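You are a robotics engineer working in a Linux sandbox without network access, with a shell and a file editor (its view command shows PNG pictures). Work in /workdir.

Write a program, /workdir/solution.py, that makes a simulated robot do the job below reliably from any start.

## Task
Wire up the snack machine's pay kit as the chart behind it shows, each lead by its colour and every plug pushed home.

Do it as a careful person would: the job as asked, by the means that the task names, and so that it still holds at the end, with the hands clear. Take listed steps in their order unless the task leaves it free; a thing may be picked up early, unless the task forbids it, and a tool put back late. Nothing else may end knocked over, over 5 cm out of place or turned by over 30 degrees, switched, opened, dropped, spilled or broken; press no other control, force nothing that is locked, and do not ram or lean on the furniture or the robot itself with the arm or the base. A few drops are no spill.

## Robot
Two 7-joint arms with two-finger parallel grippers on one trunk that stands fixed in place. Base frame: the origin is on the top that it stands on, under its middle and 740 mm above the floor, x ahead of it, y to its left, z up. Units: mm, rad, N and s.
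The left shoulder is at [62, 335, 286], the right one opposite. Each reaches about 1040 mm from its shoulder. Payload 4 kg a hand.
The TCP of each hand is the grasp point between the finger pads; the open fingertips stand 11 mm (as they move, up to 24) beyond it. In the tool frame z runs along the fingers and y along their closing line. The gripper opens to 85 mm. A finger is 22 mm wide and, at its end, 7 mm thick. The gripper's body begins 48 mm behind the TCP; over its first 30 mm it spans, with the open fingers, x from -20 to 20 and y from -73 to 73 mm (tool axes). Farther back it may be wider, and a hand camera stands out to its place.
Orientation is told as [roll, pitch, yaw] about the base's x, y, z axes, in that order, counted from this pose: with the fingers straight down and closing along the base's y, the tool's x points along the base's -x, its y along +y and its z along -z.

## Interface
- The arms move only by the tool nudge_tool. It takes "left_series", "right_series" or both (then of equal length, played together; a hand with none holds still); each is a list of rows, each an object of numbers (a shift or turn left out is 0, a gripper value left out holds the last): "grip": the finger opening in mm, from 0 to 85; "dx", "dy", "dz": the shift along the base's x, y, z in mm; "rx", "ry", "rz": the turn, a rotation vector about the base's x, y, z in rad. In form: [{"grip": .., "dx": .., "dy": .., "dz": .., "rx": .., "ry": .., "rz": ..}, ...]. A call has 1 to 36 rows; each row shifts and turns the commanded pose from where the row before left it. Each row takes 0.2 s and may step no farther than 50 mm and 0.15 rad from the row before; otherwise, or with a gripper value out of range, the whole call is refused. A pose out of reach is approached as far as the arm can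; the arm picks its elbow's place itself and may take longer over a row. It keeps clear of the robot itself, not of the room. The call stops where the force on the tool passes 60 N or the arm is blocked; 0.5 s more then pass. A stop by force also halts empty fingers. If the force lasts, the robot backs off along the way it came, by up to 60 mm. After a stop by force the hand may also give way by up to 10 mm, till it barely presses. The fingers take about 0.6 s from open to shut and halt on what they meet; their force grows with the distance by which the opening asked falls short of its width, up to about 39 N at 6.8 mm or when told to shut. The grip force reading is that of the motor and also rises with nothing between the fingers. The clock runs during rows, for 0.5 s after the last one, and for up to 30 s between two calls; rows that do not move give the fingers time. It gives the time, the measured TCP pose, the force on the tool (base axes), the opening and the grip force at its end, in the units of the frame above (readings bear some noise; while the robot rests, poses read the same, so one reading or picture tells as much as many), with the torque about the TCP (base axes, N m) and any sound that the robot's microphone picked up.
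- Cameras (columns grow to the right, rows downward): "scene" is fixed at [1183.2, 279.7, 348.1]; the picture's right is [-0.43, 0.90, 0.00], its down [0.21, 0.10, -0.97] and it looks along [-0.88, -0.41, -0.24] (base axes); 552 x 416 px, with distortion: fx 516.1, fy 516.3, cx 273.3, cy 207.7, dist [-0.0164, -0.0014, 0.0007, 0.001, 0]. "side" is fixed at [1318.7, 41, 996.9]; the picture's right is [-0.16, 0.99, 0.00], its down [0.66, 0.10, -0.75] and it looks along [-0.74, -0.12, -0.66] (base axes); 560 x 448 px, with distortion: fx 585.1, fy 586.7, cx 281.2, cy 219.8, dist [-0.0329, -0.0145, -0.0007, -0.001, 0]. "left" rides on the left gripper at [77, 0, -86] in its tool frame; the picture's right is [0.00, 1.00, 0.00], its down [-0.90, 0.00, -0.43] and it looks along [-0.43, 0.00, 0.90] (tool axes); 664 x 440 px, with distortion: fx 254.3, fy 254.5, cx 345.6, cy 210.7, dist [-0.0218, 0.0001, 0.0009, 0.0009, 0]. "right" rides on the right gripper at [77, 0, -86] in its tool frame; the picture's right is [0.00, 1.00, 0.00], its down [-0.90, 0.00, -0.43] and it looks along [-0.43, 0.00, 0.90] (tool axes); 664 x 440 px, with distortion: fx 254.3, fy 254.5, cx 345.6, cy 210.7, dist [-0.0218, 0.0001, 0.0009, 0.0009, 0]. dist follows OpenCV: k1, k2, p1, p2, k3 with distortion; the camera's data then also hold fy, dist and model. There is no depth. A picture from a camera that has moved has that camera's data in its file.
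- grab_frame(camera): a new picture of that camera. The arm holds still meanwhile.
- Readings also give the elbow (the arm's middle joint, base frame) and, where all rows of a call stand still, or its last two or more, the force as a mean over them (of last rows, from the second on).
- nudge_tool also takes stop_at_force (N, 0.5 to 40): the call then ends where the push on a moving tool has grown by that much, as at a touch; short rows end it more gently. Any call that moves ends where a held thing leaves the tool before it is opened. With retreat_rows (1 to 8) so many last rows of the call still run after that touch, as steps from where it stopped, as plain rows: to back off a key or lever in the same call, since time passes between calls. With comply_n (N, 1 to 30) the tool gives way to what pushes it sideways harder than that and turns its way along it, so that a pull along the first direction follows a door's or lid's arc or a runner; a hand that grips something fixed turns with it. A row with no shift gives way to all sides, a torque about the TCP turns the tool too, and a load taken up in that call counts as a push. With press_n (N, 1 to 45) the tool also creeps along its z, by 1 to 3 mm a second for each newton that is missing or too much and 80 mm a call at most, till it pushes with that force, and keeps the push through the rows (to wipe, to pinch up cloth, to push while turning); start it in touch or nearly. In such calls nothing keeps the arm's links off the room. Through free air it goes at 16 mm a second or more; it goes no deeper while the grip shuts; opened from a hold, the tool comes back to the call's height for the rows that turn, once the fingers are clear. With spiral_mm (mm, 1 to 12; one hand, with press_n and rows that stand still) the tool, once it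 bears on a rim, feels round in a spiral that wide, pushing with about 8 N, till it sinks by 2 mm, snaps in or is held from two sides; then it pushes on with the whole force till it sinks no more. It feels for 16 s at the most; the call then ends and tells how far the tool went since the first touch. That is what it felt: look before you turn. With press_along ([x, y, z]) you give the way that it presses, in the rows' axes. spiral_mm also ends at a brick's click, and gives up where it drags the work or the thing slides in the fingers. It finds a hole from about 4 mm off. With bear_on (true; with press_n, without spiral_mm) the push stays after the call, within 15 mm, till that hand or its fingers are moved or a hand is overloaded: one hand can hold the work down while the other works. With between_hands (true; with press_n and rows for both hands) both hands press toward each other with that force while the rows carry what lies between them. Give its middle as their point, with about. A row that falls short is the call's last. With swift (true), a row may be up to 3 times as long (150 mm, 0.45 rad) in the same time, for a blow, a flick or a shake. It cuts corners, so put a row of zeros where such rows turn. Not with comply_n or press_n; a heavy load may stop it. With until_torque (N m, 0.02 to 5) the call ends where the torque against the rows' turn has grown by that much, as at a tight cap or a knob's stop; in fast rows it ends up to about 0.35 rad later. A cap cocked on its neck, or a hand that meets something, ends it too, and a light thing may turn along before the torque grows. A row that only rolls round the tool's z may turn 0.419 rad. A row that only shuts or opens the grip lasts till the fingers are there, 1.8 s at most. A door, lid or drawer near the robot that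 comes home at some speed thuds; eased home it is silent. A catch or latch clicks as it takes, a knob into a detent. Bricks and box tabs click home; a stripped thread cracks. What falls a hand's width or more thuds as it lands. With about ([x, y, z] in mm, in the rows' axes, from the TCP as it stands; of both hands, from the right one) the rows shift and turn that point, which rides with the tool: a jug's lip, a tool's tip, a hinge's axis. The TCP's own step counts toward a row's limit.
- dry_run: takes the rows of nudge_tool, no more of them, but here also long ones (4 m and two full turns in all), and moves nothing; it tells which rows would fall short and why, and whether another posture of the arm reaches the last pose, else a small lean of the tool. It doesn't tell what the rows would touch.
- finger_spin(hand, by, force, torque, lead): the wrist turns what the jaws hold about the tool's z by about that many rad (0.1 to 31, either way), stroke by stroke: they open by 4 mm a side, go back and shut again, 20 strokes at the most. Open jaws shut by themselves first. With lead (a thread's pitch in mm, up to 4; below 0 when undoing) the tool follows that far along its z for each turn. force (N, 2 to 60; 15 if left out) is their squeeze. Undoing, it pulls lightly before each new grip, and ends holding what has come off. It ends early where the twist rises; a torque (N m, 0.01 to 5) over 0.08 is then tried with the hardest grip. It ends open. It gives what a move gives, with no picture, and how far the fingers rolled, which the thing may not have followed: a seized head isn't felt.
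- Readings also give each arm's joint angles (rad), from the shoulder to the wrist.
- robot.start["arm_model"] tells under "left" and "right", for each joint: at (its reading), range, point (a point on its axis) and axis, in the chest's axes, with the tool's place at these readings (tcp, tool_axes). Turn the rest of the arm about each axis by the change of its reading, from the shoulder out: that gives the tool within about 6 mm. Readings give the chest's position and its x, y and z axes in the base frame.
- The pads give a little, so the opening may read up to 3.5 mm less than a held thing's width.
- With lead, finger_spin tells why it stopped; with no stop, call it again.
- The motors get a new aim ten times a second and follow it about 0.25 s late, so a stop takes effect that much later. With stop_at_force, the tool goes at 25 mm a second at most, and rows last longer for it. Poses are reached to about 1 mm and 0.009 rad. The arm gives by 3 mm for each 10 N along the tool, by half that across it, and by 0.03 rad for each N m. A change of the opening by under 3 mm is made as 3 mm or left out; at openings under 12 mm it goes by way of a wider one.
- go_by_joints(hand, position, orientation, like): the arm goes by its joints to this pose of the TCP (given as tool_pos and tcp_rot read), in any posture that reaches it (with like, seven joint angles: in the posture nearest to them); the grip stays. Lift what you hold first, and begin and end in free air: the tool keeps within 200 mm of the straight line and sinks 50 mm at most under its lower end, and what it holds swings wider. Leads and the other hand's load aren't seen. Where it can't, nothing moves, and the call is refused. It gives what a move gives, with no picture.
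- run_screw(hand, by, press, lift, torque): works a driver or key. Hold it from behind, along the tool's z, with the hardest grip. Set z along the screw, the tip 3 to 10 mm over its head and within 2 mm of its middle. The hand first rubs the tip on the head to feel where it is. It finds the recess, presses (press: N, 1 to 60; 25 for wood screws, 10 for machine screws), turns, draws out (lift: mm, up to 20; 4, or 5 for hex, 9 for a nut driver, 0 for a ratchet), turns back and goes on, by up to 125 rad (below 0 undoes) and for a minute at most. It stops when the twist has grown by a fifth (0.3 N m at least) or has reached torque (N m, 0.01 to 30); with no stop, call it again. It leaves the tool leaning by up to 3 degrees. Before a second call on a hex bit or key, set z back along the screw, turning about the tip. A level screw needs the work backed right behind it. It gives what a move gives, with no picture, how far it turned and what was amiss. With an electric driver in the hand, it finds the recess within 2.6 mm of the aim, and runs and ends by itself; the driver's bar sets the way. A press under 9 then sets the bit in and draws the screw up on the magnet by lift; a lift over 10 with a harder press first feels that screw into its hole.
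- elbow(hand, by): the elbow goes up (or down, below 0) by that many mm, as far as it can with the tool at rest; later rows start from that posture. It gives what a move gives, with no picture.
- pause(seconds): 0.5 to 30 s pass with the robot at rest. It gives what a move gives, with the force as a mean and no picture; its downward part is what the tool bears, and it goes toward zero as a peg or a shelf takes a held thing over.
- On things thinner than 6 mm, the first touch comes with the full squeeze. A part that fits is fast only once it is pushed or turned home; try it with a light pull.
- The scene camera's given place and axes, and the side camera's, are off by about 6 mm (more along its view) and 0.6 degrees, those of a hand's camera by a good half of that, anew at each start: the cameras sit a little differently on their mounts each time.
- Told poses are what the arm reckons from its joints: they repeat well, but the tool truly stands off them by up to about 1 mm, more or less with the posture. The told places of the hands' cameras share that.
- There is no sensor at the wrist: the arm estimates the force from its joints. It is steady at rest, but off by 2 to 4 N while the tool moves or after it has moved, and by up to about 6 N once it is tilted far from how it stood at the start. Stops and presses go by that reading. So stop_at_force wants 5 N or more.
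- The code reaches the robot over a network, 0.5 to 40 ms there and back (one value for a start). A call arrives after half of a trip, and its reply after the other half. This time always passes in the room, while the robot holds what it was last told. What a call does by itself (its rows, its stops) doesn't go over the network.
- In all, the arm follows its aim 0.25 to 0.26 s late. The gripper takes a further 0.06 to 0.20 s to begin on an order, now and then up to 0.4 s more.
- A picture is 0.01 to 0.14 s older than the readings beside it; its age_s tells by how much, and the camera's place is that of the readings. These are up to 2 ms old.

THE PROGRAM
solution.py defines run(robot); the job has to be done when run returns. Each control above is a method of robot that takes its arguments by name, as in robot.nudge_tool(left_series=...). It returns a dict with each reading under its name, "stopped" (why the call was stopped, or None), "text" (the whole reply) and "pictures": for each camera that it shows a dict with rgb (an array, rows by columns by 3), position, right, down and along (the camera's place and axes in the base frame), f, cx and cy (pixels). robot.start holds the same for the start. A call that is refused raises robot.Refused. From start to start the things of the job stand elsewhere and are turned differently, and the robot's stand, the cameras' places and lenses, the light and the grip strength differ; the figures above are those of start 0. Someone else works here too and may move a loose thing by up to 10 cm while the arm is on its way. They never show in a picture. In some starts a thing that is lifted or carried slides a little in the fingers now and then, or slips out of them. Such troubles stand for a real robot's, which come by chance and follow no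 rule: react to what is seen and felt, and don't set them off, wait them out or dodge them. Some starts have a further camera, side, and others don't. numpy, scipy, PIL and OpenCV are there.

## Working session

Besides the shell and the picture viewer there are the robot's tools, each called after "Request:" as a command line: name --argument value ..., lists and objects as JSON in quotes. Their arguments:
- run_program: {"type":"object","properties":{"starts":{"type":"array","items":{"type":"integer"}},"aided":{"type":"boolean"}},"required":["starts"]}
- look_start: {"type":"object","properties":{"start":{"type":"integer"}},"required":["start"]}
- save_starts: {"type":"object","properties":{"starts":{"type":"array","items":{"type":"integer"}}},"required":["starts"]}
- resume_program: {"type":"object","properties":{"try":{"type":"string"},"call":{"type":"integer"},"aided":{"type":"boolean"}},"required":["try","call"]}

Start 0 reads:
time: 0.0
left_tool_pos: [453.9, 76.9, 338.8]
left_tcp_rot: [0.0, 0.0, 0.0]
left_contact_force: [0.0, 0.0, 0.0]
left_moment: [0.0, 0.0, 0.0]
left_gripper_width: 85.1
left_finger_force: 0.0
left_joint angles: [0.351, 0.401, -0.344, 1.276, 0.133, 1.487, 2.459]
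left_elbow: [213.9, 278.9, 674.1]
right_tool_pos: [478.3, -258.0, 322.9]
right_tcp_rot: [0.002, -0.002, 0.0]
right_contact_force: [0.0, 0.0, 0.0]
right_moment: [0.0, 0.0, 0.0]
right_gripper_width: 85.1
right_finger_force: 0.0
right_joint angles: [-0.571, 0.529, -1.218, 1.456, 0.492, 1.496, 2.506]
right_elbow: [229.1, -450.0, 652.1]
chest position: [0.1, -0.1, 285.9]
chest axes: [[1.0, 0.0, 0.0], [0.0, 1.0, 0.0], [0.0, 0.0, 1.0]]
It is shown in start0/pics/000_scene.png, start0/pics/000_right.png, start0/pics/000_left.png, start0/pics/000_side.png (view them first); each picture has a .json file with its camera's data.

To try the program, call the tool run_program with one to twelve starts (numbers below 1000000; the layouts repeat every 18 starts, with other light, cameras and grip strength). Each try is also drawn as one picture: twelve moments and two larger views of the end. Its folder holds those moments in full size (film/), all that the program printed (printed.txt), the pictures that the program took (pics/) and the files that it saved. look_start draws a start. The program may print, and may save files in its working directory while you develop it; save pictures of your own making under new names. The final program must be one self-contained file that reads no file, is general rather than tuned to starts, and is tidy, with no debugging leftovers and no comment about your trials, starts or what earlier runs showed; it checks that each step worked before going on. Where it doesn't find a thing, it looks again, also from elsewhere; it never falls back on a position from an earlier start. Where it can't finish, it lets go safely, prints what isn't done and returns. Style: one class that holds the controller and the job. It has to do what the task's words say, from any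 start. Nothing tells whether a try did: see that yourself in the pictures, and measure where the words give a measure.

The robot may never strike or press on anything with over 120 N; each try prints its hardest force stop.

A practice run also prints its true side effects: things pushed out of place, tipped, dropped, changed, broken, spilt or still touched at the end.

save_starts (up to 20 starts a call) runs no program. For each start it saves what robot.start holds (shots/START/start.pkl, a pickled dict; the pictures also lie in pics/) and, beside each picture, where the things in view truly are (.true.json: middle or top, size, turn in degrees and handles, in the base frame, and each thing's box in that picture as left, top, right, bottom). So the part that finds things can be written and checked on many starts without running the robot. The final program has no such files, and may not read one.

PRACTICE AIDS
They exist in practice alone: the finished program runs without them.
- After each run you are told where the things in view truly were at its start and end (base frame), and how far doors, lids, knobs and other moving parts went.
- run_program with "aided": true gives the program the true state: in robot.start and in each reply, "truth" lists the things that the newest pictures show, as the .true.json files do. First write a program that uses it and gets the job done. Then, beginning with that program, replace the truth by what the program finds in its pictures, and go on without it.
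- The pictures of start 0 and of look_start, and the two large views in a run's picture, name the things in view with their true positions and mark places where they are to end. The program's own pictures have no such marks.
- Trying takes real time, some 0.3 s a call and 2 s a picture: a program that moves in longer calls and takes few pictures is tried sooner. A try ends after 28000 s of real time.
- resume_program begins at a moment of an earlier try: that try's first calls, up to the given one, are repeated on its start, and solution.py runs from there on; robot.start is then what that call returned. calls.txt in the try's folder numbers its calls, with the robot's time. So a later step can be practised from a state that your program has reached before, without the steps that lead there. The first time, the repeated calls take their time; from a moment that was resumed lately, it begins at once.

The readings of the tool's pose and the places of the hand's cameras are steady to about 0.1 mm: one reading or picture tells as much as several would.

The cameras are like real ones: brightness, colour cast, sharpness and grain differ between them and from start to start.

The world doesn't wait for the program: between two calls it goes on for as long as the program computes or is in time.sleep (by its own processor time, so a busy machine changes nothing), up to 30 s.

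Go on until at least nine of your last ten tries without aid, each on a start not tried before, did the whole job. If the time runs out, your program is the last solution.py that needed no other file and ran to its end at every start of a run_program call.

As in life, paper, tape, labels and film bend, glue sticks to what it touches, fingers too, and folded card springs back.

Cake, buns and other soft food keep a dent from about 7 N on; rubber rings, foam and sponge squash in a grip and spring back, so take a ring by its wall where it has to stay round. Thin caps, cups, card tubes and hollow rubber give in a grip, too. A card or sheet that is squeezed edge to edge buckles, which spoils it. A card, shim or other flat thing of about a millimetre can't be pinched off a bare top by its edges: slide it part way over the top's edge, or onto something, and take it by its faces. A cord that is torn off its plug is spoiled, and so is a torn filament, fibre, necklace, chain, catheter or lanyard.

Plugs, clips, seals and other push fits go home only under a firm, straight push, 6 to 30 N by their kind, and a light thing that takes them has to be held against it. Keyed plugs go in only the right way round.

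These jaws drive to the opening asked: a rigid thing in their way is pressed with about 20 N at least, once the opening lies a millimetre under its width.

```bash
cd /workdir; ls -laR . | head -60; cat start0/pics/*.json; nproc; free -g; python3 -c "import cv2,scipy,numpy,sys;print(cv2.__version__,scipy.__version__,numpy.__version__,sys.version)"
```

```text
.:
total 16
drwxr-xr-x  4 agent agent 4096 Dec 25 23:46 .
drwxr-xr-x 22 root  root  4096 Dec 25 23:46 ..
drwxr-xr-x  2 agent agent 4096 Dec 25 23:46 pics
drwxr-xr-x  3 agent agent 4096 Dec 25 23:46 start0

./pics:
total 8
drwxr-xr-x 2 agent agent 4096 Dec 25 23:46 .
drwxr-xr-x 4 agent agent 4096 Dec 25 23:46 ..

./start0:
total 12
drwxr-xr-x 3 agent agent 4096 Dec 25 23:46 .
drwxr-xr-x 4 agent agent 4096 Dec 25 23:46 ..
drwxr-xr-x 2 agent agent 4096 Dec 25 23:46 pics

./start0/pics:
total 1624
drwxr-xr-x 2 agent agent   4096 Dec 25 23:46 .
drwxr-xr-x 3 agent agent   4096 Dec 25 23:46 ..
-rw-r--r-- 1 agent agent    270 Jan  1  1970 000_left.json
-rw-r--r-- 1 agent agent 429796 Jan  1  1970 000_left.png
-rw-r--r-- 1 agent agent    268 Jan  1  1970 000_right.json
-rw-r--r-- 1 agent agent 444198 Jan  1  1970 000_right.png
-rw-r--r-- 1 agent agent    273 Jan  1  1970 000_scene.json
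-rw-r--r-- 1 agent agent 382419 Jan  1  1970 000_scene.png
-rw-r--r-- 1 agent agent    274 Jan  1  1970 000_side.json
-rw-r--r-- 1 agent agent 373499 Jan  1  1970 000_side.png
{"position": [376.7, 76.9, 425.1], "right": [-0.0022, 1.0, -0.0007], "down": [0.9023, 0.0023, 0.4311], "along": [0.4311, 0.0003, -0.9023], "f": 254.3, "cx": 345.6, "cy": 210.7, "fy": 254.5, "dist": [-0.0218, 0.0001, 0.0009, 0.0009, 0], "model": "radial", "age_s": 0.101}{"position": [401.8, -258.8, 407.9], "right": [-0.0016, 1.0, 0.0011], "down": [0.902, 0.001, 0.4318], "along": [0.4318, 0.0017, -0.902], "f": 254.3, "cx": 345.6, "cy": 210.7, "fy": 254.5, "dist": [-0.0218, 0.0001, 0.0009, 0.0009, 0], "model": "radial", "age_s": 0.123}{"position": [1183.2, 279.7, 348.1], "right": [-0.4269, 0.9043, 0.0], "down": [0.2131, 0.1006, -0.9718], "along": [-0.8788, -0.4148, -0.2357], "f": 516.1, "cx": 273.3, "cy": 207.7, "fy": 516.3, "dist": [-0.0164, -0.0014, 0.0007, 0.001, 0], "model": "radial", "age_s": 0.09}{"position": [1318.7, 41.0, 996.9], "right": [-0.156, 0.9878, 0.0], "down": [0.6556, 0.1036, -0.7479], "along": [-0.7388, -0.1167, -0.6638], "f": 585.1, "cx": 281.2, "cy": 219.8, "fy": 586.7, "dist": [-0.0329, -0.0145, -0.0007, -0.001, 0], "model": "radial", "age_s": 0.101}2
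               total        used        free      shared  buff/cache   available
Mem:               3           0           3           0           0           3
Swap:              0           0           0
4.12.0 1.16.1 2.3.5 3.13.15 (main, Aug  5 2026, 12:25:43) [GCC 15.3.0]
```

View /workdir/start0/pics/000_scene.png

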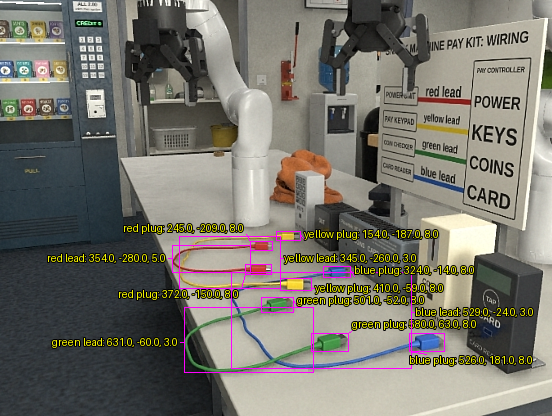

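View /workdir/start0/pics/000_right.png

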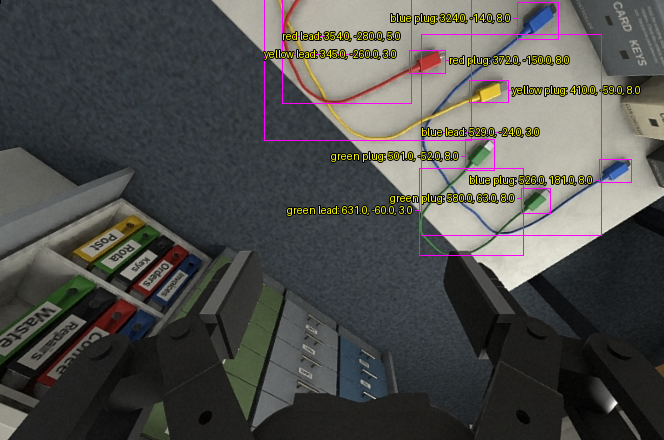

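View /workdir/start0/pics/000_left.png

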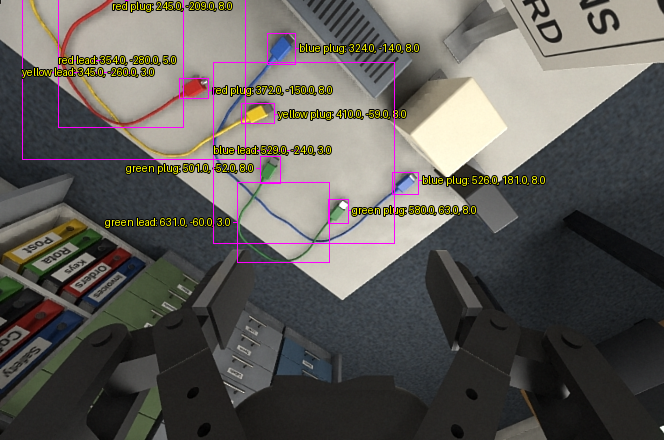

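View /workdir/start0/pics/000_side.png

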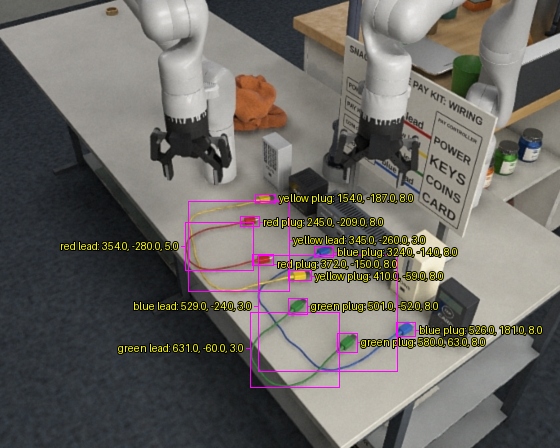

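Request:
save_starts --starts '[0,1,2,3,4,5,6,7,8,9,10,11,12,13,14,15,16,17]'

```text
shots/0: start.pkl, pics/000_scene.true.json, pics/000_right.true.json, pics/000_left.true.json, pics/000_side.true.json
shots/1: start.pkl, pics/000_scene.true.json, pics/000_right.true.json, pics/000_left.true.json, pics/000_side.true.json
shots/2: start.pkl, pics/000_scene.true.json, pics/000_right.true.json, pics/000_left.true.json, pics/000_side.true.json
shots/3: start.pkl, pics/000_scene.true.json, pics/000_right.true.json, pics/000_left.true.json, pics/000_side.true.json
shots/4: start.pkl, pics/000_scene.true.json, pics/000_right.true.json, pics/000_left.true.json, pics/000_side.true.json
shots/5: start.pkl, pics/000_scene.true.json, pics/000_right.true.json, pics/000_left.true.json, pics/000_side.true.json
shots/6: start.pkl, pics/000_scene.true.json, pics/000_right.true.json, pics/000_left.true.json, pics/000_side.true.json
shots/7: start.pkl, pics/000_scene.true.json, pics/000_right.true.json, pics/000_left.true.json, pics/000_side.true.json
shots/8: start.pkl, pics/000_scene.true.json, pics/000_right.true.json, pics/000_left.true.json, pics/000_side.true.json
shots/9: start.pkl, pics/000_scene.true.json, pics/000_right.true.json, pics/000_left.true.json, pics/000_side.true.json
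shots/10: start.pkl, pics/000_scene.true.json, pics/000_right.true.json, pics/000_left.true.json, pics/000_side.true.json
shots/11: start.pkl, pics/000_scene.true.json, pics/000_right.true.json, pics/000_left.true.json, pics/000_side.true.json
shots/12: start.pkl, pics/000_scene.true.json, pics/000_right.true.json, pics/000_left.true.json, pics/000_side.true.json
shots/13: start.pkl, pics/000_scene.true.json, pics/000_right.true.json, pics/000_left.true.json, pics/000_side.true.json
shots/14: start.pkl, pics/000_scene.true.json, pics/000_right.true.json, pics/000_left.true.json, pics/000_side.true.json
shots/15: start.pkl, pics/000_scene.true.json, pics/000_right.true.json, pics/000_left.true.json, pics/000_side.true.json
shots/16: start.pkl, pics/000_scene.true.json, pics/000_right.true.json, pics/000_left.true.json, pics/000_side.true.json
shots/17: start.pkl, pics/000_scene.true.json, pics/000_right.true.json, pics/000_left.true.json, pics/000_side.true.json
```

```bash
cd /workdir; ls shots/0 shots/0/pics; cat shots/0/pics/000_scene.true.json; python3 -c "
import pickle
d=pickle.load(open('shots/0/start.pkl','rb'))
for k,v in d.items():
    if k=='pictures':
        for c,p in v.items(): print(c,{a:(b if a!='rgb' else b.shape) for a,b in p.items()})
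    else: print(k,repr(v))
"
```

```text
shots/0:
pics
start.pkl

shots/0/pics:
000_left.json
000_left.png
000_left.true.json
000_right.json
000_right.png
000_right.true.json
000_scene.json
000_scene.png
000_scene.true.json
000_side.json
000_side.png
000_side.true.json
{"time_s": 0.0, "things": [{"name": "red lead", "centre": [354.0, -280.0, 5.0], "corners": [[328.0, -340.0, 6.0], [420.0, -295.0, 6.0], [382.0, -171.0, 8.0], [255.0, -229.0, 8.0]], "top_z": 8.0, "box": [172, 245, 250, 272]}, {"name": "red plug", "centre": [245.0, -209.0, 8.0], "size": [17.0, 15.0, 50.0], "yaw": 25.0, "tilt": 90, "foot_top_z": [0.0, 15.0], "box": [250, 241, 272, 250]}, {"name": "red plug", "centre": [372.0, -150.0, 8.0], "size": [17.0, 15.0, 50.0], "yaw": 24.0, "tilt": 90, "foot_top_z": [0.0, 15.0], "box": [245, 264, 271, 274]}, {"name": "yellow lead", "centre": [345.0, -260.0, 3.0], "corners": [[254.0, -358.0, 2.0], [474.0, -232.0, 2.0], [419.0, -81.0, 8.0], [165.0, -208.0, 8.0]], "top_z": 8.0, "box": [179, 236, 280, 288]}, {"name": "yellow plug", "centre": [154.0, -187.0, 8.0], "size": [17.0, 15.0, 53.0], "yaw": 28.0, "tilt": 90, "foot_top_z": [0.0, 15.0], "box": [276, 231, 300, 240]}, {"name": "yellow plug", "centre": [410.0, -59.0, 8.0], "size": [17.0, 15.0, 53.0], "yaw": 23.0, "tilt": 89, "foot_top_z": [0.0, 16.0], "box": [280, 278, 311, 290]}, {"name": "green lead", "centre": [631.0, -60.0, 3.0], "corners": [[521.0, -66.0, 8.0], [630.0, -128.0, 0.0], [696.0, -44.0, 2.0], [600.0, 49.0, 8.0]], "top_z": 8.0, "box": [184, 307, 313, 372]}, {"name": "green plug", "centre": [580.0, 63.0, 8.0], "size": [17.0, 15.0, 53.0], "yaw": 53.0, "tilt": 89, "foot_top_z": [0.0, 16.0], "box": [311, 333, 348, 351]}, {"name": "green plug", "centre": [501.0, -52.0, 8.0], "size": [17.0, 15.0, 53.0], "yaw": 55.0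, "tilt": 89, "foot_top_z": [0.0, 16.0], "box": [261, 297, 293, 312]}, {"name": "blue lead", "centre": [529.0, -24.0, 3.0], "corners": [[340.0, -30.0, 8.0], [472.0, -142.0, 2.0], [647.0, 29.0, 2.0], [541.0, 165.0, 8.0]], "top_z": 8.0, "box": [231, 272, 411, 368]}, {"name": "blue plug", "centre": [526.0, 181.0, 8.0], "size": [17.0, 15.0, 49.0], "yaw": 44.0, "tilt": 90, "foot_top_z": [0.0, 15.0], "box": [409, 333, 444, 351]}, {"name": "blue plug", "centre": [324.0, -14.0, 8.0], "size": [17.0, 15.0, 49.0], "yaw": 42.0, "tilt": 90, "foot_top_z": [0.0, 15.0], "box": [323, 266, 350, 277]}]}stopped None
text 'time: 0.0\nleft_tool_pos: [453.9, 76.9, 338.8]\nleft_tcp_rot: [0.0, 0.0, 0.0]\nleft_contact_force: [0.0, 0.0, 0.0]\nleft_moment: [0.0, 0.0, 0.0]\nleft_gripper_width: 85.1\nleft_finger_force: 0.0\nleft_joint angles: [0.351, 0.401, -0.344, 1.276, 0.133, 1.487, 2.459]\nleft_elbow: [213.9, 278.9, 674.1]\nright_tool_pos: [478.3, -258.0, 322.9]\nright_tcp_rot: [0.002, -0.002, 0.0]\nright_contact_force: [0.0, 0.0, 0.0]\nright_moment: [0.0, 0.0, 0.0]\nright_gripper_width: 85.1\nright_finger_force: 0.0\nright_joint angles: [-0.571, 0.529, -1.218, 1.456, 0.492, 1.496, 2.506]\nright_elbow: [229.1, -450.0, 652.1]\nchest position: [0.1, -0.1, 285.9]\nchest axes: [[1.0, 0.0, 0.0], [0.0, 1.0, 0.0], [0.0, 0.0, 1.0]]'
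time 0.0
left_tool_pos [453.9, 76.9, 338.8]
left_tcp_rot [0.0, 0.0, 0.0]
left_contact_force [0.0, 0.0, 0.0]
left_moment [0.0, 0.0, 0.0]
left_gripper_width 85.1
left_finger_force 0.0
left_joint angles [0.351, 0.401, -0.344, 1.276, 0.133, 1.487, 2.459]
left_elbow [213.9, 278.9, 674.1]
right_tool_pos [478.3, -258.0, 322.9]
right_tcp_rot [0.002, -0.002, 0.0]
right_contact_force [0.0, 0.0, 0.0]
right_moment [0.0, 0.0, 0.0]
right_gripper_width 85.1
right_finger_force 0.0
right_joint angles [-0.571, 0.529, -1.218, 1.456, 0.492, 1.496, 2.506]
right_elbow [229.1, -450.0, 652.1]
chest position [0.1, -0.1, 285.9]
chest axes [[1.0, 0.0, 0.0], [0.0, 1.0, 0.0], [0.0, 0.0, 1.0]]
scene {'position': array([1183.2,  279.7,  348.1]), 'right': array([-0.4269,  0.9043,  0.    ]), 'down': array([ 0.2131,  0.1006, -0.9718]), 'along': array([-0.8788, -0.4148, -0.2357]), 'f': 516.1, 'cx': 273.3, 'cy': 207.7, 'fy': 516.3, 'dist': array([-0.0164, -0.0014,  0.0007,  0.001 ,  0.    ]), 'model': 'radial', 'age_s': 0.09, 'rgb': (416, 552, 3)}
right {'position': array([ 401.8, -258.8,  407.9]), 'right': array([-0.0016,  1.    ,  0.0011]), 'down': array([0.902 , 0.001 , 0.4318]), 'along': array([ 0.4318,  0.0017, -0.902 ]), 'f': 254.3, 'cx': 345.6, 'cy': 210.7, 'fy': 254.5, 'dist': array([-0.0218,  0.0001,  0.0009,  0.0009,  0.    ]), 'model': 'radial', 'age_s': 0.123, 'rgb': (440, 664, 3)}
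left {'position': array([376.7,  76.9, 425.1]), 'right': array([-2.2e-03,  1.0e+00, -7.0e-04]), 'down': array([0.9023, 0.0023, 0.4311]), 'along': array([ 4.311e-01,  3.000e-04, -9.023e-01]), 'f': 254.3, 'cx': 345.6, 'cy': 210.7, 'fy': 254.5, 'dist': array([-0.0218,  0.0001,  0.0009,  0.0009,  0.    ]), 'model': 'radial', 'age_s': 0.101, 'rgb': (440, 664, 3)}
side {'position': array([1318.7,   41. ,  996.9]), 'right': array([-0.156 ,  0.9878,  0.    ]), 'down': array([ 0.6556,  0.1036, -0.7479]), 'along': array([-0.7388, -0.1167, -0.6638]), 'f': 585.1, 'cx': 281.2, 'cy': 219.8, 'fy': 586.7, 'dist': array([-0.0329, -0.0145, -0.0007, -0.001 ,  0.    ]), 'model': 'radial', 'age_s': 0.101, 'rgb': (448, 560, 3)}
arm_model {'left': {'at': [0.35168, 0.40143, -0.3447, 1.27549, 0.13352, 1.48632, 2.45865], 'range': [[-3.05433, 3.05433], [-2.19911, 2.19911], [-3.05433, 3.05433], [0.03491, 2.53073], [-3.05433, 3.05433], [-2.04204, 2.04204], [-3.05433, 3.05433]], 'point': [[60.0, 330.0, -128.3], [61.9, 335.0, 0.0], [141.2, 312.7, 193.7], [214.5, 279.5, 388.2], [371.8, 143.6, 371.5], [453.6, 76.9, 362.6], [453.6, 76.8, 195.2]], 'axis': [[0.0, 0.0, -1.0], [0.3444, 0.9388, 0.0], [0.3668, -0.1346, 0.9205], [0.6162, 0.7765, -0.132], [0.7736, -0.6281, -0.084], [0.6304, 0.7763, 0.0006], [0.0006, 0.0003, -1.0]], 'slides': [False, False, False, False, False, False, False], 'tcp': [453.7, 76.9, 53.1], 'tool_axes': [[-1.0, -0.0008, -0.0006], [-0.0008, 1.0, 0.0003], [0.0006, 0.0003, -1.0]]}, 'right': {'at': [-0.57107, 0.52814, -1.21754, 1.45491, 0.49271, 1.49505, 2.50612], 'range': [[-3.05433, 3.05433], [-2.19911, 2.19911], [-3.05433, 3.05433], [0.03491, 2.53073], [-3.05433, 3.05433], [-2.04204, 2.04204], [-3.05433, 3.05433]], 'point': [[60.0, -330.0, -128.3], [57.1, -334.5, 0.0], [142.8, -397.2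, 181.8], [228.9, -449.8, 366.5], [393.0, -321.7, 354.3], [477.9, -258.9, 346.5], [478.0, -258.3, 179.1]], 'axis': [[0.0, 0.0, 1.0], [0.5405, 0.8414, 0.0], [-0.4239, 0.2723, -0.8638], [-0.4949, 0.7291, 0.4728], [-0.8025, -0.5922, 0.0732], [-0.5937, 0.8047, 0.0011], [-0.0014, -0.0024, 1.0]], 'slides': [False, False, False, False, False, False, False], 'tcp': [478.2, -258.0, 37.0], 'tool_axes': [[-1.0, -0.0002, -0.0014], [-0.0002, 1.0, 0.0024], [0.0014, 0.0024, -1.0]]}}
```

```bash
cd /workdir; mkdir -p v; cat > mont.py <<'E'
import pickle,cv2,numpy as np,sys
def mont(ims,cols):
    h=max(i.shape[0] for i in ims);w=max(i.shape[1] for i in ims)
    rows=(len(ims)+cols-1)//cols
    o=np.zeros((rows*h,cols*w,3),np.uint8)
    for k,i in enumerate(ims):
        o[(k//cols)*h:(k//cols)*h+i.shape[0],(k%cols)*w:(k%cols)*w+i.shape[1]]=i
    return o
if __name__=='__main__':
  for cam in ['scene','left','right','side']:
    for part in range(2):
        ims=[]
        for s in range(part*9,part*9+9):
            d=pickle.load(open(f'shots/{s}/start.pkl','rb'))
            im=d['pictures'][cam]['rgb'][:,:,::-1].copy()
            cv2.putText(im,str(s),(5,25),0,0.9,(0,255,255),2)
            ims.append(im)
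        cv2.imwrite(f'v/m_{cam}{part}.png',mont(ims,3))
E
python3 mont.py; python3 -c "
import pickle,json
for s in range(18):
    d=pickle.load(open(f'shots/{s}/start.pkl','rb'))
    print(s,d['left_tool_pos'],d['right_tool_pos'],d['chest position'],d['pictures']['scene']['position'],d['pictures']['scene']['rgb'].shape,d['pictures']['left']['rgb'].shape,d['pictures']['left']['f'])
    seen=set()
    for c in ['scene','left','right','side']:
        for t in json.load(open(f'shots/{s}/pics/000_{c}.true.json'))['things']:
            if 'lead' in t['name']: continue
            seen.add((t['name'],tuple(t['centre']),tuple(t.get('size',[])),t.get('yaw'),t.get('tilt')))
    for t in sorted(seen): print('    ',t)
"
```

```text
0 [453.9, 76.9, 338.8] [478.3, -258.0, 322.9] [0.1, -0.1, 285.9] [1183.2  279.7  348.1] (416, 552, 3) (440, 664, 3) 254.3
     ('blue plug', (324.0, -14.0, 8.0), (17.0, 15.0, 49.0), 42.0, 90)
     ('blue plug', (526.0, 181.0, 8.0), (17.0, 15.0, 49.0), 44.0, 90)
     ('green plug', (501.0, -52.0, 8.0), (17.0, 15.0, 53.0), 55.0, 89)
     ('green plug', (580.0, 63.0, 8.0), (17.0, 15.0, 53.0), 53.0, 89)
     ('red plug', (245.0, -209.0, 8.0), (17.0, 15.0, 50.0), 25.0, 90)
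     ('red plug', (372.0, -150.0, 8.0), (17.0, 15.0, 50.0), 24.0, 90)
     ('yellow plug', (154.0, -187.0, 8.0), (17.0, 15.0, 53.0), 28.0, 90)
     ('yellow plug', (410.0, -59.0, 8.0), (17.0, 15.0, 53.0), 23.0, 89)
1 [366.8, 84.1, 328.4] [446.7, -309.4, 305.8] [0.0, 0.1, 285.5] [1142.5    6.9  644.7] (416, 552, 3) (440, 664, 3) 254.3
     ('blue plug', (423.0, -25.0, 8.0), (17.0, 15.0, 49.0), 51.0, 90)
     ('blue plug', (582.0, 210.0, 8.0), (17.0, 15.0, 49.0), 53.0, 90)
     ('green plug', (470.0, 3.0, 8.0), (17.0, 15.0, 53.0), 42.0, 90)
     ('green plug', (572.0, 98.0, 8.0), (17.0, 15.0, 53.0), 40.0, 90)
     ('red plug', (183.0, -219.0, 8.0), (17.0, 15.0, 50.0), 28.0, 90)
     ('red plug', (307.0, -153.0, 8.0), (17.0, 15.0, 50.0), 28.0, 90)
     ('yellow plug', (135.0, -267.0, 8.0), (17.0, 15.0, 53.0), 40.0, 90)
     ('yellow plug', (350.0, -88.0, 8.0), (17.0, 15.0, 53.0), 40.0, 90)
2 [539.0, 69.0, 324.5] [536.0, -412.5, 306.2] [-0.0, 0.2, 285.8] [1081.6  133.9  717.9] (416, 552, 3) (440, 664, 3) 254.3
     ('blue plug', (394.0, 29.0, 8.0), (17.0, 15.0, 49.0), 23.0, 90)
     ('blue plug', (652.0, 139.0, 8.0), (17.0, 15.0, 49.0), 23.0, 90)
     ('green plug', (435.0, 54.0, 8.0), (17.0, 15.0, 53.0), 44.0, 90)
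     ('green plug', (536.0, 151.0, 8.0), (17.0, 15.0, 53.0), 44.0, 90)
     ('red plug', (171.0, -147.0, 8.0), (17.0, 15.0, 50.0), 36.0, 90)
     ('red plug', (285.0, -65.0, 8.0), (17.0, 15.0, 50.0), 36.0, 90)
     ('yellow plug', (112.0, -220.0, 8.0), (17.0, 15.0, 53.0), 37.0, 90)
     ('yellow plug', (336.0, -53.0, 8.0), (17.0, 15.0, 53.0), 37.0, 90)
3 [538.9, 73.4, 319.9] [440.9, -317.2, 291.0] [0.0, 0.1, 285.9] [1161.4  266.6  443.5] (416, 552, 3) (440, 664, 3) 254.3
     ('blue plug', (412.0, -72.0, 8.0), (17.0, 15.0, 49.0), 55.0, 90)
     ('blue plug', (595.0, 140.0, 8.0), (17.0, 15.0, 49.0), 48.0, 90)
     ('green plug', (371.0, -23.0, 8.0), (17.0, 15.0, 53.0), 56.0, 90)
     ('green plug', (449.0, 93.0, 8.0), (17.0, 15.0, 53.0), 56.0, 90)
     ('red plug', (139.0, -176.0, 8.0), (17.0, 15.0, 50.0), 41.0, 90)
     ('red plug', (244.0, -84.0, 8.0), (17.0, 15.0, 50.0), 41.0, 90)
     ('yellow plug', (272.0, -197.0, 8.0), (17.0, 15.0, 53.0), 41.0, 89)
     ('yellow plug', (482.0, -12.0, 8.0), (17.0, 15.0, 53.0), 41.0, 90)
4 [363.2, 99.2, 376.4] [471.2, -270.8, 292.1] [0.0, 0.1, 285.8] [1120.6  379.1  377.4] (416, 552, 3) (440, 664, 3) 254.3
     ('blue plug', (390.0, 6.0, 8.0), (17.0, 15.0, 49.0), 36.0, 90)
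     ('blue plug', (616.0, 172.0, 8.0), (17.0, 15.0, 49.0), 36.0, 90)
     ('green plug', (451.0, 26.0, 8.0), (17.0, 15.0, 53.0), 32.0, 90)
     ('green plug', (569.0, 101.0, 8.0), (17.0, 15.0, 53.0), 32.0, 90)
     ('red plug', (164.0, -182.0, 8.0), (17.0, 15.0, 50.0), 38.0, 90)
     ('red plug', (275.0, -96.0, 8.0), (17.0, 15.0, 50.0), 38.0, 90)
     ('yellow plug', (234.0, -300.0, 8.0), (17.0, 15.0, 53.0), 53.0, 90)
     ('yellow plug', (404.0, -77.0, 8.0), (17.0, 15.0, 53.0), 53.0, 90)
5 [521.1, 358.5, 388.0] [431.1, -159.2, 291.1] [0.1, -0.1, 285.8] [1118.6  466.5  693.3] (416, 552, 3) (440, 664, 3) 254.3
     ('blue plug', (448.0, 140.0, 8.0), (17.0, 15.0, 49.0), 42.0, 90)
     ('blue plug', (656.0, 328.0, 8.0), (17.0, 15.0, 49.0), 42.0, 90)
     ('green plug', (634.0, 95.0, 8.0), (17.0, 15.0, 53.0), 61.0, 89)
     ('green plug', (701.0, 218.0, 8.0), (17.0, 15.0, 53.0), 62.0, 89)
     ('red plug', (325.0, -88.0, 8.0), (17.0, 15.0, 50.0), 71.0, 90)
     ('red plug', (369.0, 44.0, 8.0), (17.0, 15.0, 50.0), 71.0, 90)
     ('yellow plug', (391.0, -167.0, 8.0), (17.0, 15.0, 53.0), 58.0, 90)
     ('yellow plug', (546.0, 76.0, 8.0), (17.0, 15.0, 53.0), 62.0, 90)
6 [524.5, 343.1, 386.6] [354.8, -125.3, 379.2] [-0.0, -0.1, 285.7] [1330.4  388.6  372.9] (416, 552, 3) (440, 664, 3) 254.3
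     ('blue plug', (582.0, 102.0, 8.0), (17.0, 15.0, 49.0), 66.0, 90)
     ('blue plug', (696.0, 358.0, 8.0), (17.0, 15.0, 49.0), 66.0, 90)
     ('green plug', (622.0, 171.0, 8.0), (17.0, 15.0, 53.0), 59.0, 90)
     ('green plug', (694.0, 291.0, 8.0), (17.0, 15.0, 53.0), 59.0, 90)
     ('red plug', (440.0, -114.0, 8.0), (17.0, 15.0, 50.0), 69.0, 90)
     ('red plug', (490.0, 17.0, 8.0), (17.0, 15.0, 50.0), 69.0, 90)
     ('yellow plug', (392.0, -175.0, 8.0), (17.0, 15.0, 53.0), 56.0, 90)
     ('yellow plug', (540.0, 63.0, 8.0), (17.0, 15.0, 53.0), 58.0, 90)
7 [458.0, 292.9, 387.8] [361.7, -102.7, 369.7] [-0.0, 0.1, 285.8] [1276.9  220.9  638.7] (416, 552, 3) (440, 664, 3) 254.3
     ('blue plug', (579.0, 68.0, 8.0), (17.0, 15.0, 49.0), 50.0, 90)
     ('blue plug', (759.0, 282.0, 8.0), (17.0, 15.0, 49.0), 50.0, 90)
     ('green plug', (586.0, 185.0, 8.0), (17.0, 15.0, 53.0), 67.0, 90)
     ('green plug', (641.0, 313.0, 8.0), (17.0, 15.0, 53.0), 67.0, 90)
     ('red plug', (344.0, -29.0, 8.0), (17.0, 15.0, 50.0), 49.0, 90)
     ('red plug', (436.0, 77.0, 8.0), (17.0, 15.0, 50.0), 49.0, 90)
     ('yellow plug', (334.0, -94.0, 8.0), (17.0, 15.0, 53.0), 48.0, 90)
     ('yellow plug', (523.0, 112.0, 8.0), (17.0, 15.0, 53.0), 48.0, 90)
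8 [308.6, 215.7, 467.5] [366.5, -84.3, 357.5] [-0.3, 0.1, 285.8] [1350.6  342.6  433.5] (416, 552, 3) (440, 664, 3) 254.3
     ('blue plug', (478.0, 159.0, 8.0), (17.0, 15.0, 49.0), 37.0, 90)
     ('blue plug', (715.0, 306.0, 8.0), (17.0, 15.0, 49.0), 29.0, 90)
     ('green plug', (570.0, 91.0, 8.0), (17.0, 15.0, 53.0), 62.0, 90)
     ('green plug', (637.0, 214.0, 8.0), (17.0, 15.0, 53.0), 61.0, 90)
     ('red plug', (380.0, -123.0, 8.0), (17.0, 15.0, 50.0), 80.0, 90)
     ('red plug', (403.0, 15.0, 8.0), (17.0, 15.0, 50.0), 80.0, 90)
     ('yellow plug', (354.0, -190.0, 8.0), (17.0, 15.0, 53.0), 71.0, 90)
     ('yellow plug', (444.0, 75.0, 8.0), (17.0, 15.0, 53.0), 73.0, 90)
9 [452.9, 79.3, 349.3] [436.0, -324.9, 291.5] [-0.1, 0.2, 285.7] [1283.   204.7  998.5] (416, 552, 3) (440, 664, 3) 254.3
     ('blue plug', (436.0, -15.0, 8.0), (17.0, 15.0, 49.0), 28.0, 90)
     ('blue plug', (666.0, 139.0, 8.0), (17.0, 15.0, 49.0), 32.0, 90)
     ('green plug', (392.0, -41.0, 8.0), (17.0, 15.0, 53.0), 76.0, 87)
     ('green plug', (447.0, 87.0, 8.0), (17.0, 15.0, 53.0), 71.0, 90)
     ('red plug', (240.0, -194.0, 8.0), (17.0, 15.0, 50.0), 76.0, 90)
     ('red plug', (273.0, -58.0, 8.0), (17.0, 15.0, 50.0), 76.0, 90)
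     ('yellow plug', (127.0, -237.0, 8.0), (17.0, 15.0, 53.0), 53.0, 90)
     ('yellow plug', (297.0, -15.0, 8.0), (17.0, 15.0, 53.0), 53.0, 90)
10 [438.3, 138.7, 314.4] [369.2, -274.5, 379.3] [0.1, -0.0, 285.8] [ 328.1 -709.   768.3] (416, 552, 3) (440, 664, 3) 254.3
     ('blue plug', (381.0, 57.0, 8.0), (17.0, 15.0, 49.0), 22.0, 90)
     ('blue plug', (640.0, 163.0, 8.0), (17.0, 15.0, 49.0), 22.0, 90)
     ('green plug', (453.0, -103.0, 8.0), (17.0, 15.0, 53.0), 62.0, 90)
     ('green plug', (518.0, 21.0, 8.0), (17.0, 15.0, 53.0), 62.0, 90)
     ('red plug', (130.0, -138.0, 8.0), (17.0, 15.0, 50.0), 34.0, 90)
     ('red plug', (247.0, -60.0, 8.0), (17.0, 15.0, 50.0), 34.0, 90)
     ('yellow plug', (189.0, -284.0, 8.0), (17.0, 15.0, 53.0), 57.0, 90)
     ('yellow plug', (341.0, -49.0, 8.0), (17.0, 15.0, 53.0), 57.0, 90)
11 [445.4, 115.6, 335.2] [462.0, -285.9, 289.2] [0.2, 0.2, 285.9] [1197.7  220.9  388.6] (416, 552, 3) (440, 664, 3) 254.3
     ('blue plug', (442.0, -78.0, 8.0), (17.0, 15.0, 49.0), 51.0, 90)
     ('blue plug', (617.0, 140.0, 8.0), (17.0, 15.0, 49.0), 51.0, 90)
     ('green plug', (334.0, 3.0, 8.0), (17.0, 15.0, 53.0), 56.0, 90)
     ('green plug', (412.0, 120.0, 8.0), (17.0, 15.0, 53.0), 56.0, 90)
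     ('red plug', (185.0, -210.0, 8.0), (17.0, 15.0, 50.0), 53.0, 90)
     ('red plug', (269.0, -98.0, 8.0), (17.0, 15.0, 50.0), 53.0, 90)
     ('yellow plug', (104.0, -224.0, 8.0), (17.0, 15.0, 53.0), 33.0, 90)
     ('yellow plug', (340.0, -72.0, 8.0), (17.0, 15.0, 53.0), 33.0, 90)
12 [453.0, 79.7, 289.3] [469.1, -275.3, 334.2] [-0.1, -0.1, 285.9] [  453.9 -1063.    892.3] (416, 552, 3) (440, 664, 3) 254.3
     ('blue plug', (452.0, -19.0, 8.0), (17.0, 15.0, 49.0), 65.0, 90)
     ('blue plug', (572.0, 234.0, 8.0), (17.0, 15.0, 49.0), 65.0, 90)
     ('green plug', (462.0, 69.0, 8.0), (17.0, 15.0, 53.0), 63.0, 90)
     ('green plug', (526.0, 194.0, 8.0), (17.0, 15.0, 53.0), 63.0, 90)
     ('red plug', (162.0, -182.0, 8.0), (17.0, 15.0, 50.0), 35.0, 90)
     ('red plug', (277.0, -102.0, 8.0), (17.0, 15.0, 50.0), 35.0, 90)
     ('yellow plug', (192.0, -298.0, 8.0), (17.0, 15.0, 53.0), 49.0, 90)
     ('yellow plug', (375.0, -86.0, 8.0), (17.0, 15.0, 53.0), 49.0, 90)
13 [537.1, 83.5, 295.8] [451.0, -303.8, 326.1] [0.1, 0.0, 285.7] [1136.3  365.6  321.5] (416, 552, 3) (440, 664, 3) 254.3
     ('blue plug', (410.0, -50.0, 8.0), (17.0, 15.0, 49.0), 53.0, 90)
     ('blue plug', (579.0, 174.0, 8.0), (17.0, 15.0, 49.0), 53.0, 90)
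     ('green plug', (406.0, 59.0, 8.0), (17.0, 15.0, 53.0), 38.0, 90)
     ('green plug', (516.0, 146.0, 8.0), (17.0, 15.0, 53.0), 38.0, 90)
     ('red plug', (260.0, -196.0, 8.0), (17.0, 15.0, 50.0), 25.0, 90)
     ('red plug', (389.0, -141.0, 8.0), (17.0, 15.0, 50.0), 26.0, 90)
     ('yellow plug', (163.0, -252.0, 8.0), (17.0, 15.0, 53.0), 56.0, 90)
     ('yellow plug', (317.0, -18.0, 8.0), (17.0, 15.0, 53.0), 56.0, 90)
14 [454.8, 65.7, 387.3] [481.1, -253.2, 286.4] [0.1, -0.2, 285.9] [1186.7  341.9  330. ] (416, 552, 3) (440, 664, 3) 254.3
     ('blue plug', (418.0, 18.0, 8.0), (17.0, 15.0, 49.0), 42.0, 90)
     ('blue plug', (627.0, 205.0, 8.0), (17.0, 15.0, 49.0), 42.0, 90)
     ('green plug', (520.0, -50.0, 8.0), (17.0, 15.0, 53.0), 71.0, 90)
     ('green plug', (562.0, 84.0, 8.0), (17.0, 15.0, 53.0), 71.0, 90)
     ('red plug', (257.0, -107.0, 8.0), (17.0, 15.0, 50.0), 56.0, 90)
     ('red plug', (336.0, 8.0, 8.0), (17.0, 15.0, 50.0), 56.0, 90)
     ('yellow plug', (199.0, -265.0, 8.0), (17.0, 15.0, 53.0), 45.0, 90)
     ('yellow plug', (399.0, -68.0, 8.0), (17.0, 15.0, 53.0), 45.0, 89)
15 [593.5, 422.1, 352.7] [359.0, -112.5, 366.6] [-0.1, -0.0, 285.8] [ 477.7 -644.8  666. ] (416, 552, 3) (440, 664, 3) 254.3
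     ('blue plug', (607.0, 53.0, 8.0), (17.0, 15.0, 49.0), 63.0, 90)
     ('blue plug', (735.0, 302.0, 8.0), (17.0, 15.0, 49.0), 63.0, 90)
     ('green plug', (599.0, 175.0, 8.0), (17.0, 15.0, 53.0), 10.0, 90)
     ('green plug', (736.0, 200.0, 8.0), (17.0, 15.0, 53.0), 10.0, 90)
     ('red plug', (420.0, -72.0, 8.0), (17.0, 15.0, 50.0), 29.0, 90)
     ('red plug', (543.0, -6.0, 8.0), (17.0, 15.0, 50.0), 28.0, 90)
     ('yellow plug', (278.0, -30.0, 8.0), (17.0, 15.0, 53.0), 26.0, 90)
     ('yellow plug', (532.0, 88.0, 8.0), (17.0, 15.0, 53.0), 26.0, 90)
16 [411.3, 206.2, 287.8] [504.5, -201.2, 288.5] [-0.1, -0.1, 285.7] [1228.4  186.9  733.4] (416, 552, 3) (440, 664, 3) 254.3
     ('blue plug', (571.0, 137.0, 8.0), (17.0, 15.0, 49.0), 44.0, 90)
     ('blue plug', (772.0, 332.0, 8.0), (17.0, 15.0, 49.0), 44.0, 90)
     ('green plug', (585.0, 179.0, 8.0), (17.0, 15.0, 53.0), 32.0, 90)
     ('green plug', (704.0, 252.0, 8.0), (17.0, 15.0, 53.0), 32.0, 90)
     ('red plug', (460.0, 10.0, 8.0), (17.0, 15.0, 50.0), 14.0, 90)
     ('red plug', (597.0, 43.0, 8.0), (17.0, 15.0, 50.0), 14.0, 89)
     ('yellow plug', (328.0, -155.0, 8.0), (17.0, 15.0, 53.0), 46.0, 90)
     ('yellow plug', (524.0, 44.0, 8.0), (17.0, 15.0, 53.0), 45.0, 90)
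17 [400.0, 226.9, 372.3] [442.2, -126.4, 289.6] [-0.0, -0.1, 285.8] [1301.8  464.5  347.3] (416, 552, 3) (440, 664, 3) 254.3
     ('blue plug', (518.0, 149.0, 8.0), (17.0, 15.0, 49.0), 47.0, 90)
     ('blue plug', (711.0, 352.0, 8.0), (17.0, 15.0, 49.0), 47.0, 90)
     ('green plug', (569.0, 203.0, 8.0), (17.0, 15.0, 53.0), 37.0, 90)
     ('green plug', (681.0, 286.0, 8.0), (17.0, 15.0, 53.0), 37.0, 90)
     ('red plug', (430.0, -110.0, 8.0), (17.0, 15.0, 50.0), 56.0, 90)
     ('red plug', (513.0, -1.0, 8.0), (17.0, 15.0, 50.0), 52.0, 89)
     ('yellow plug', (282.0, -52.0, 8.0), (17.0, 15.0, 53.0), 25.0, 90)
     ('yellow plug', (544.0, 46.0, 8.0), (17.0, 15.0, 53.0), 21.0, 90)
```

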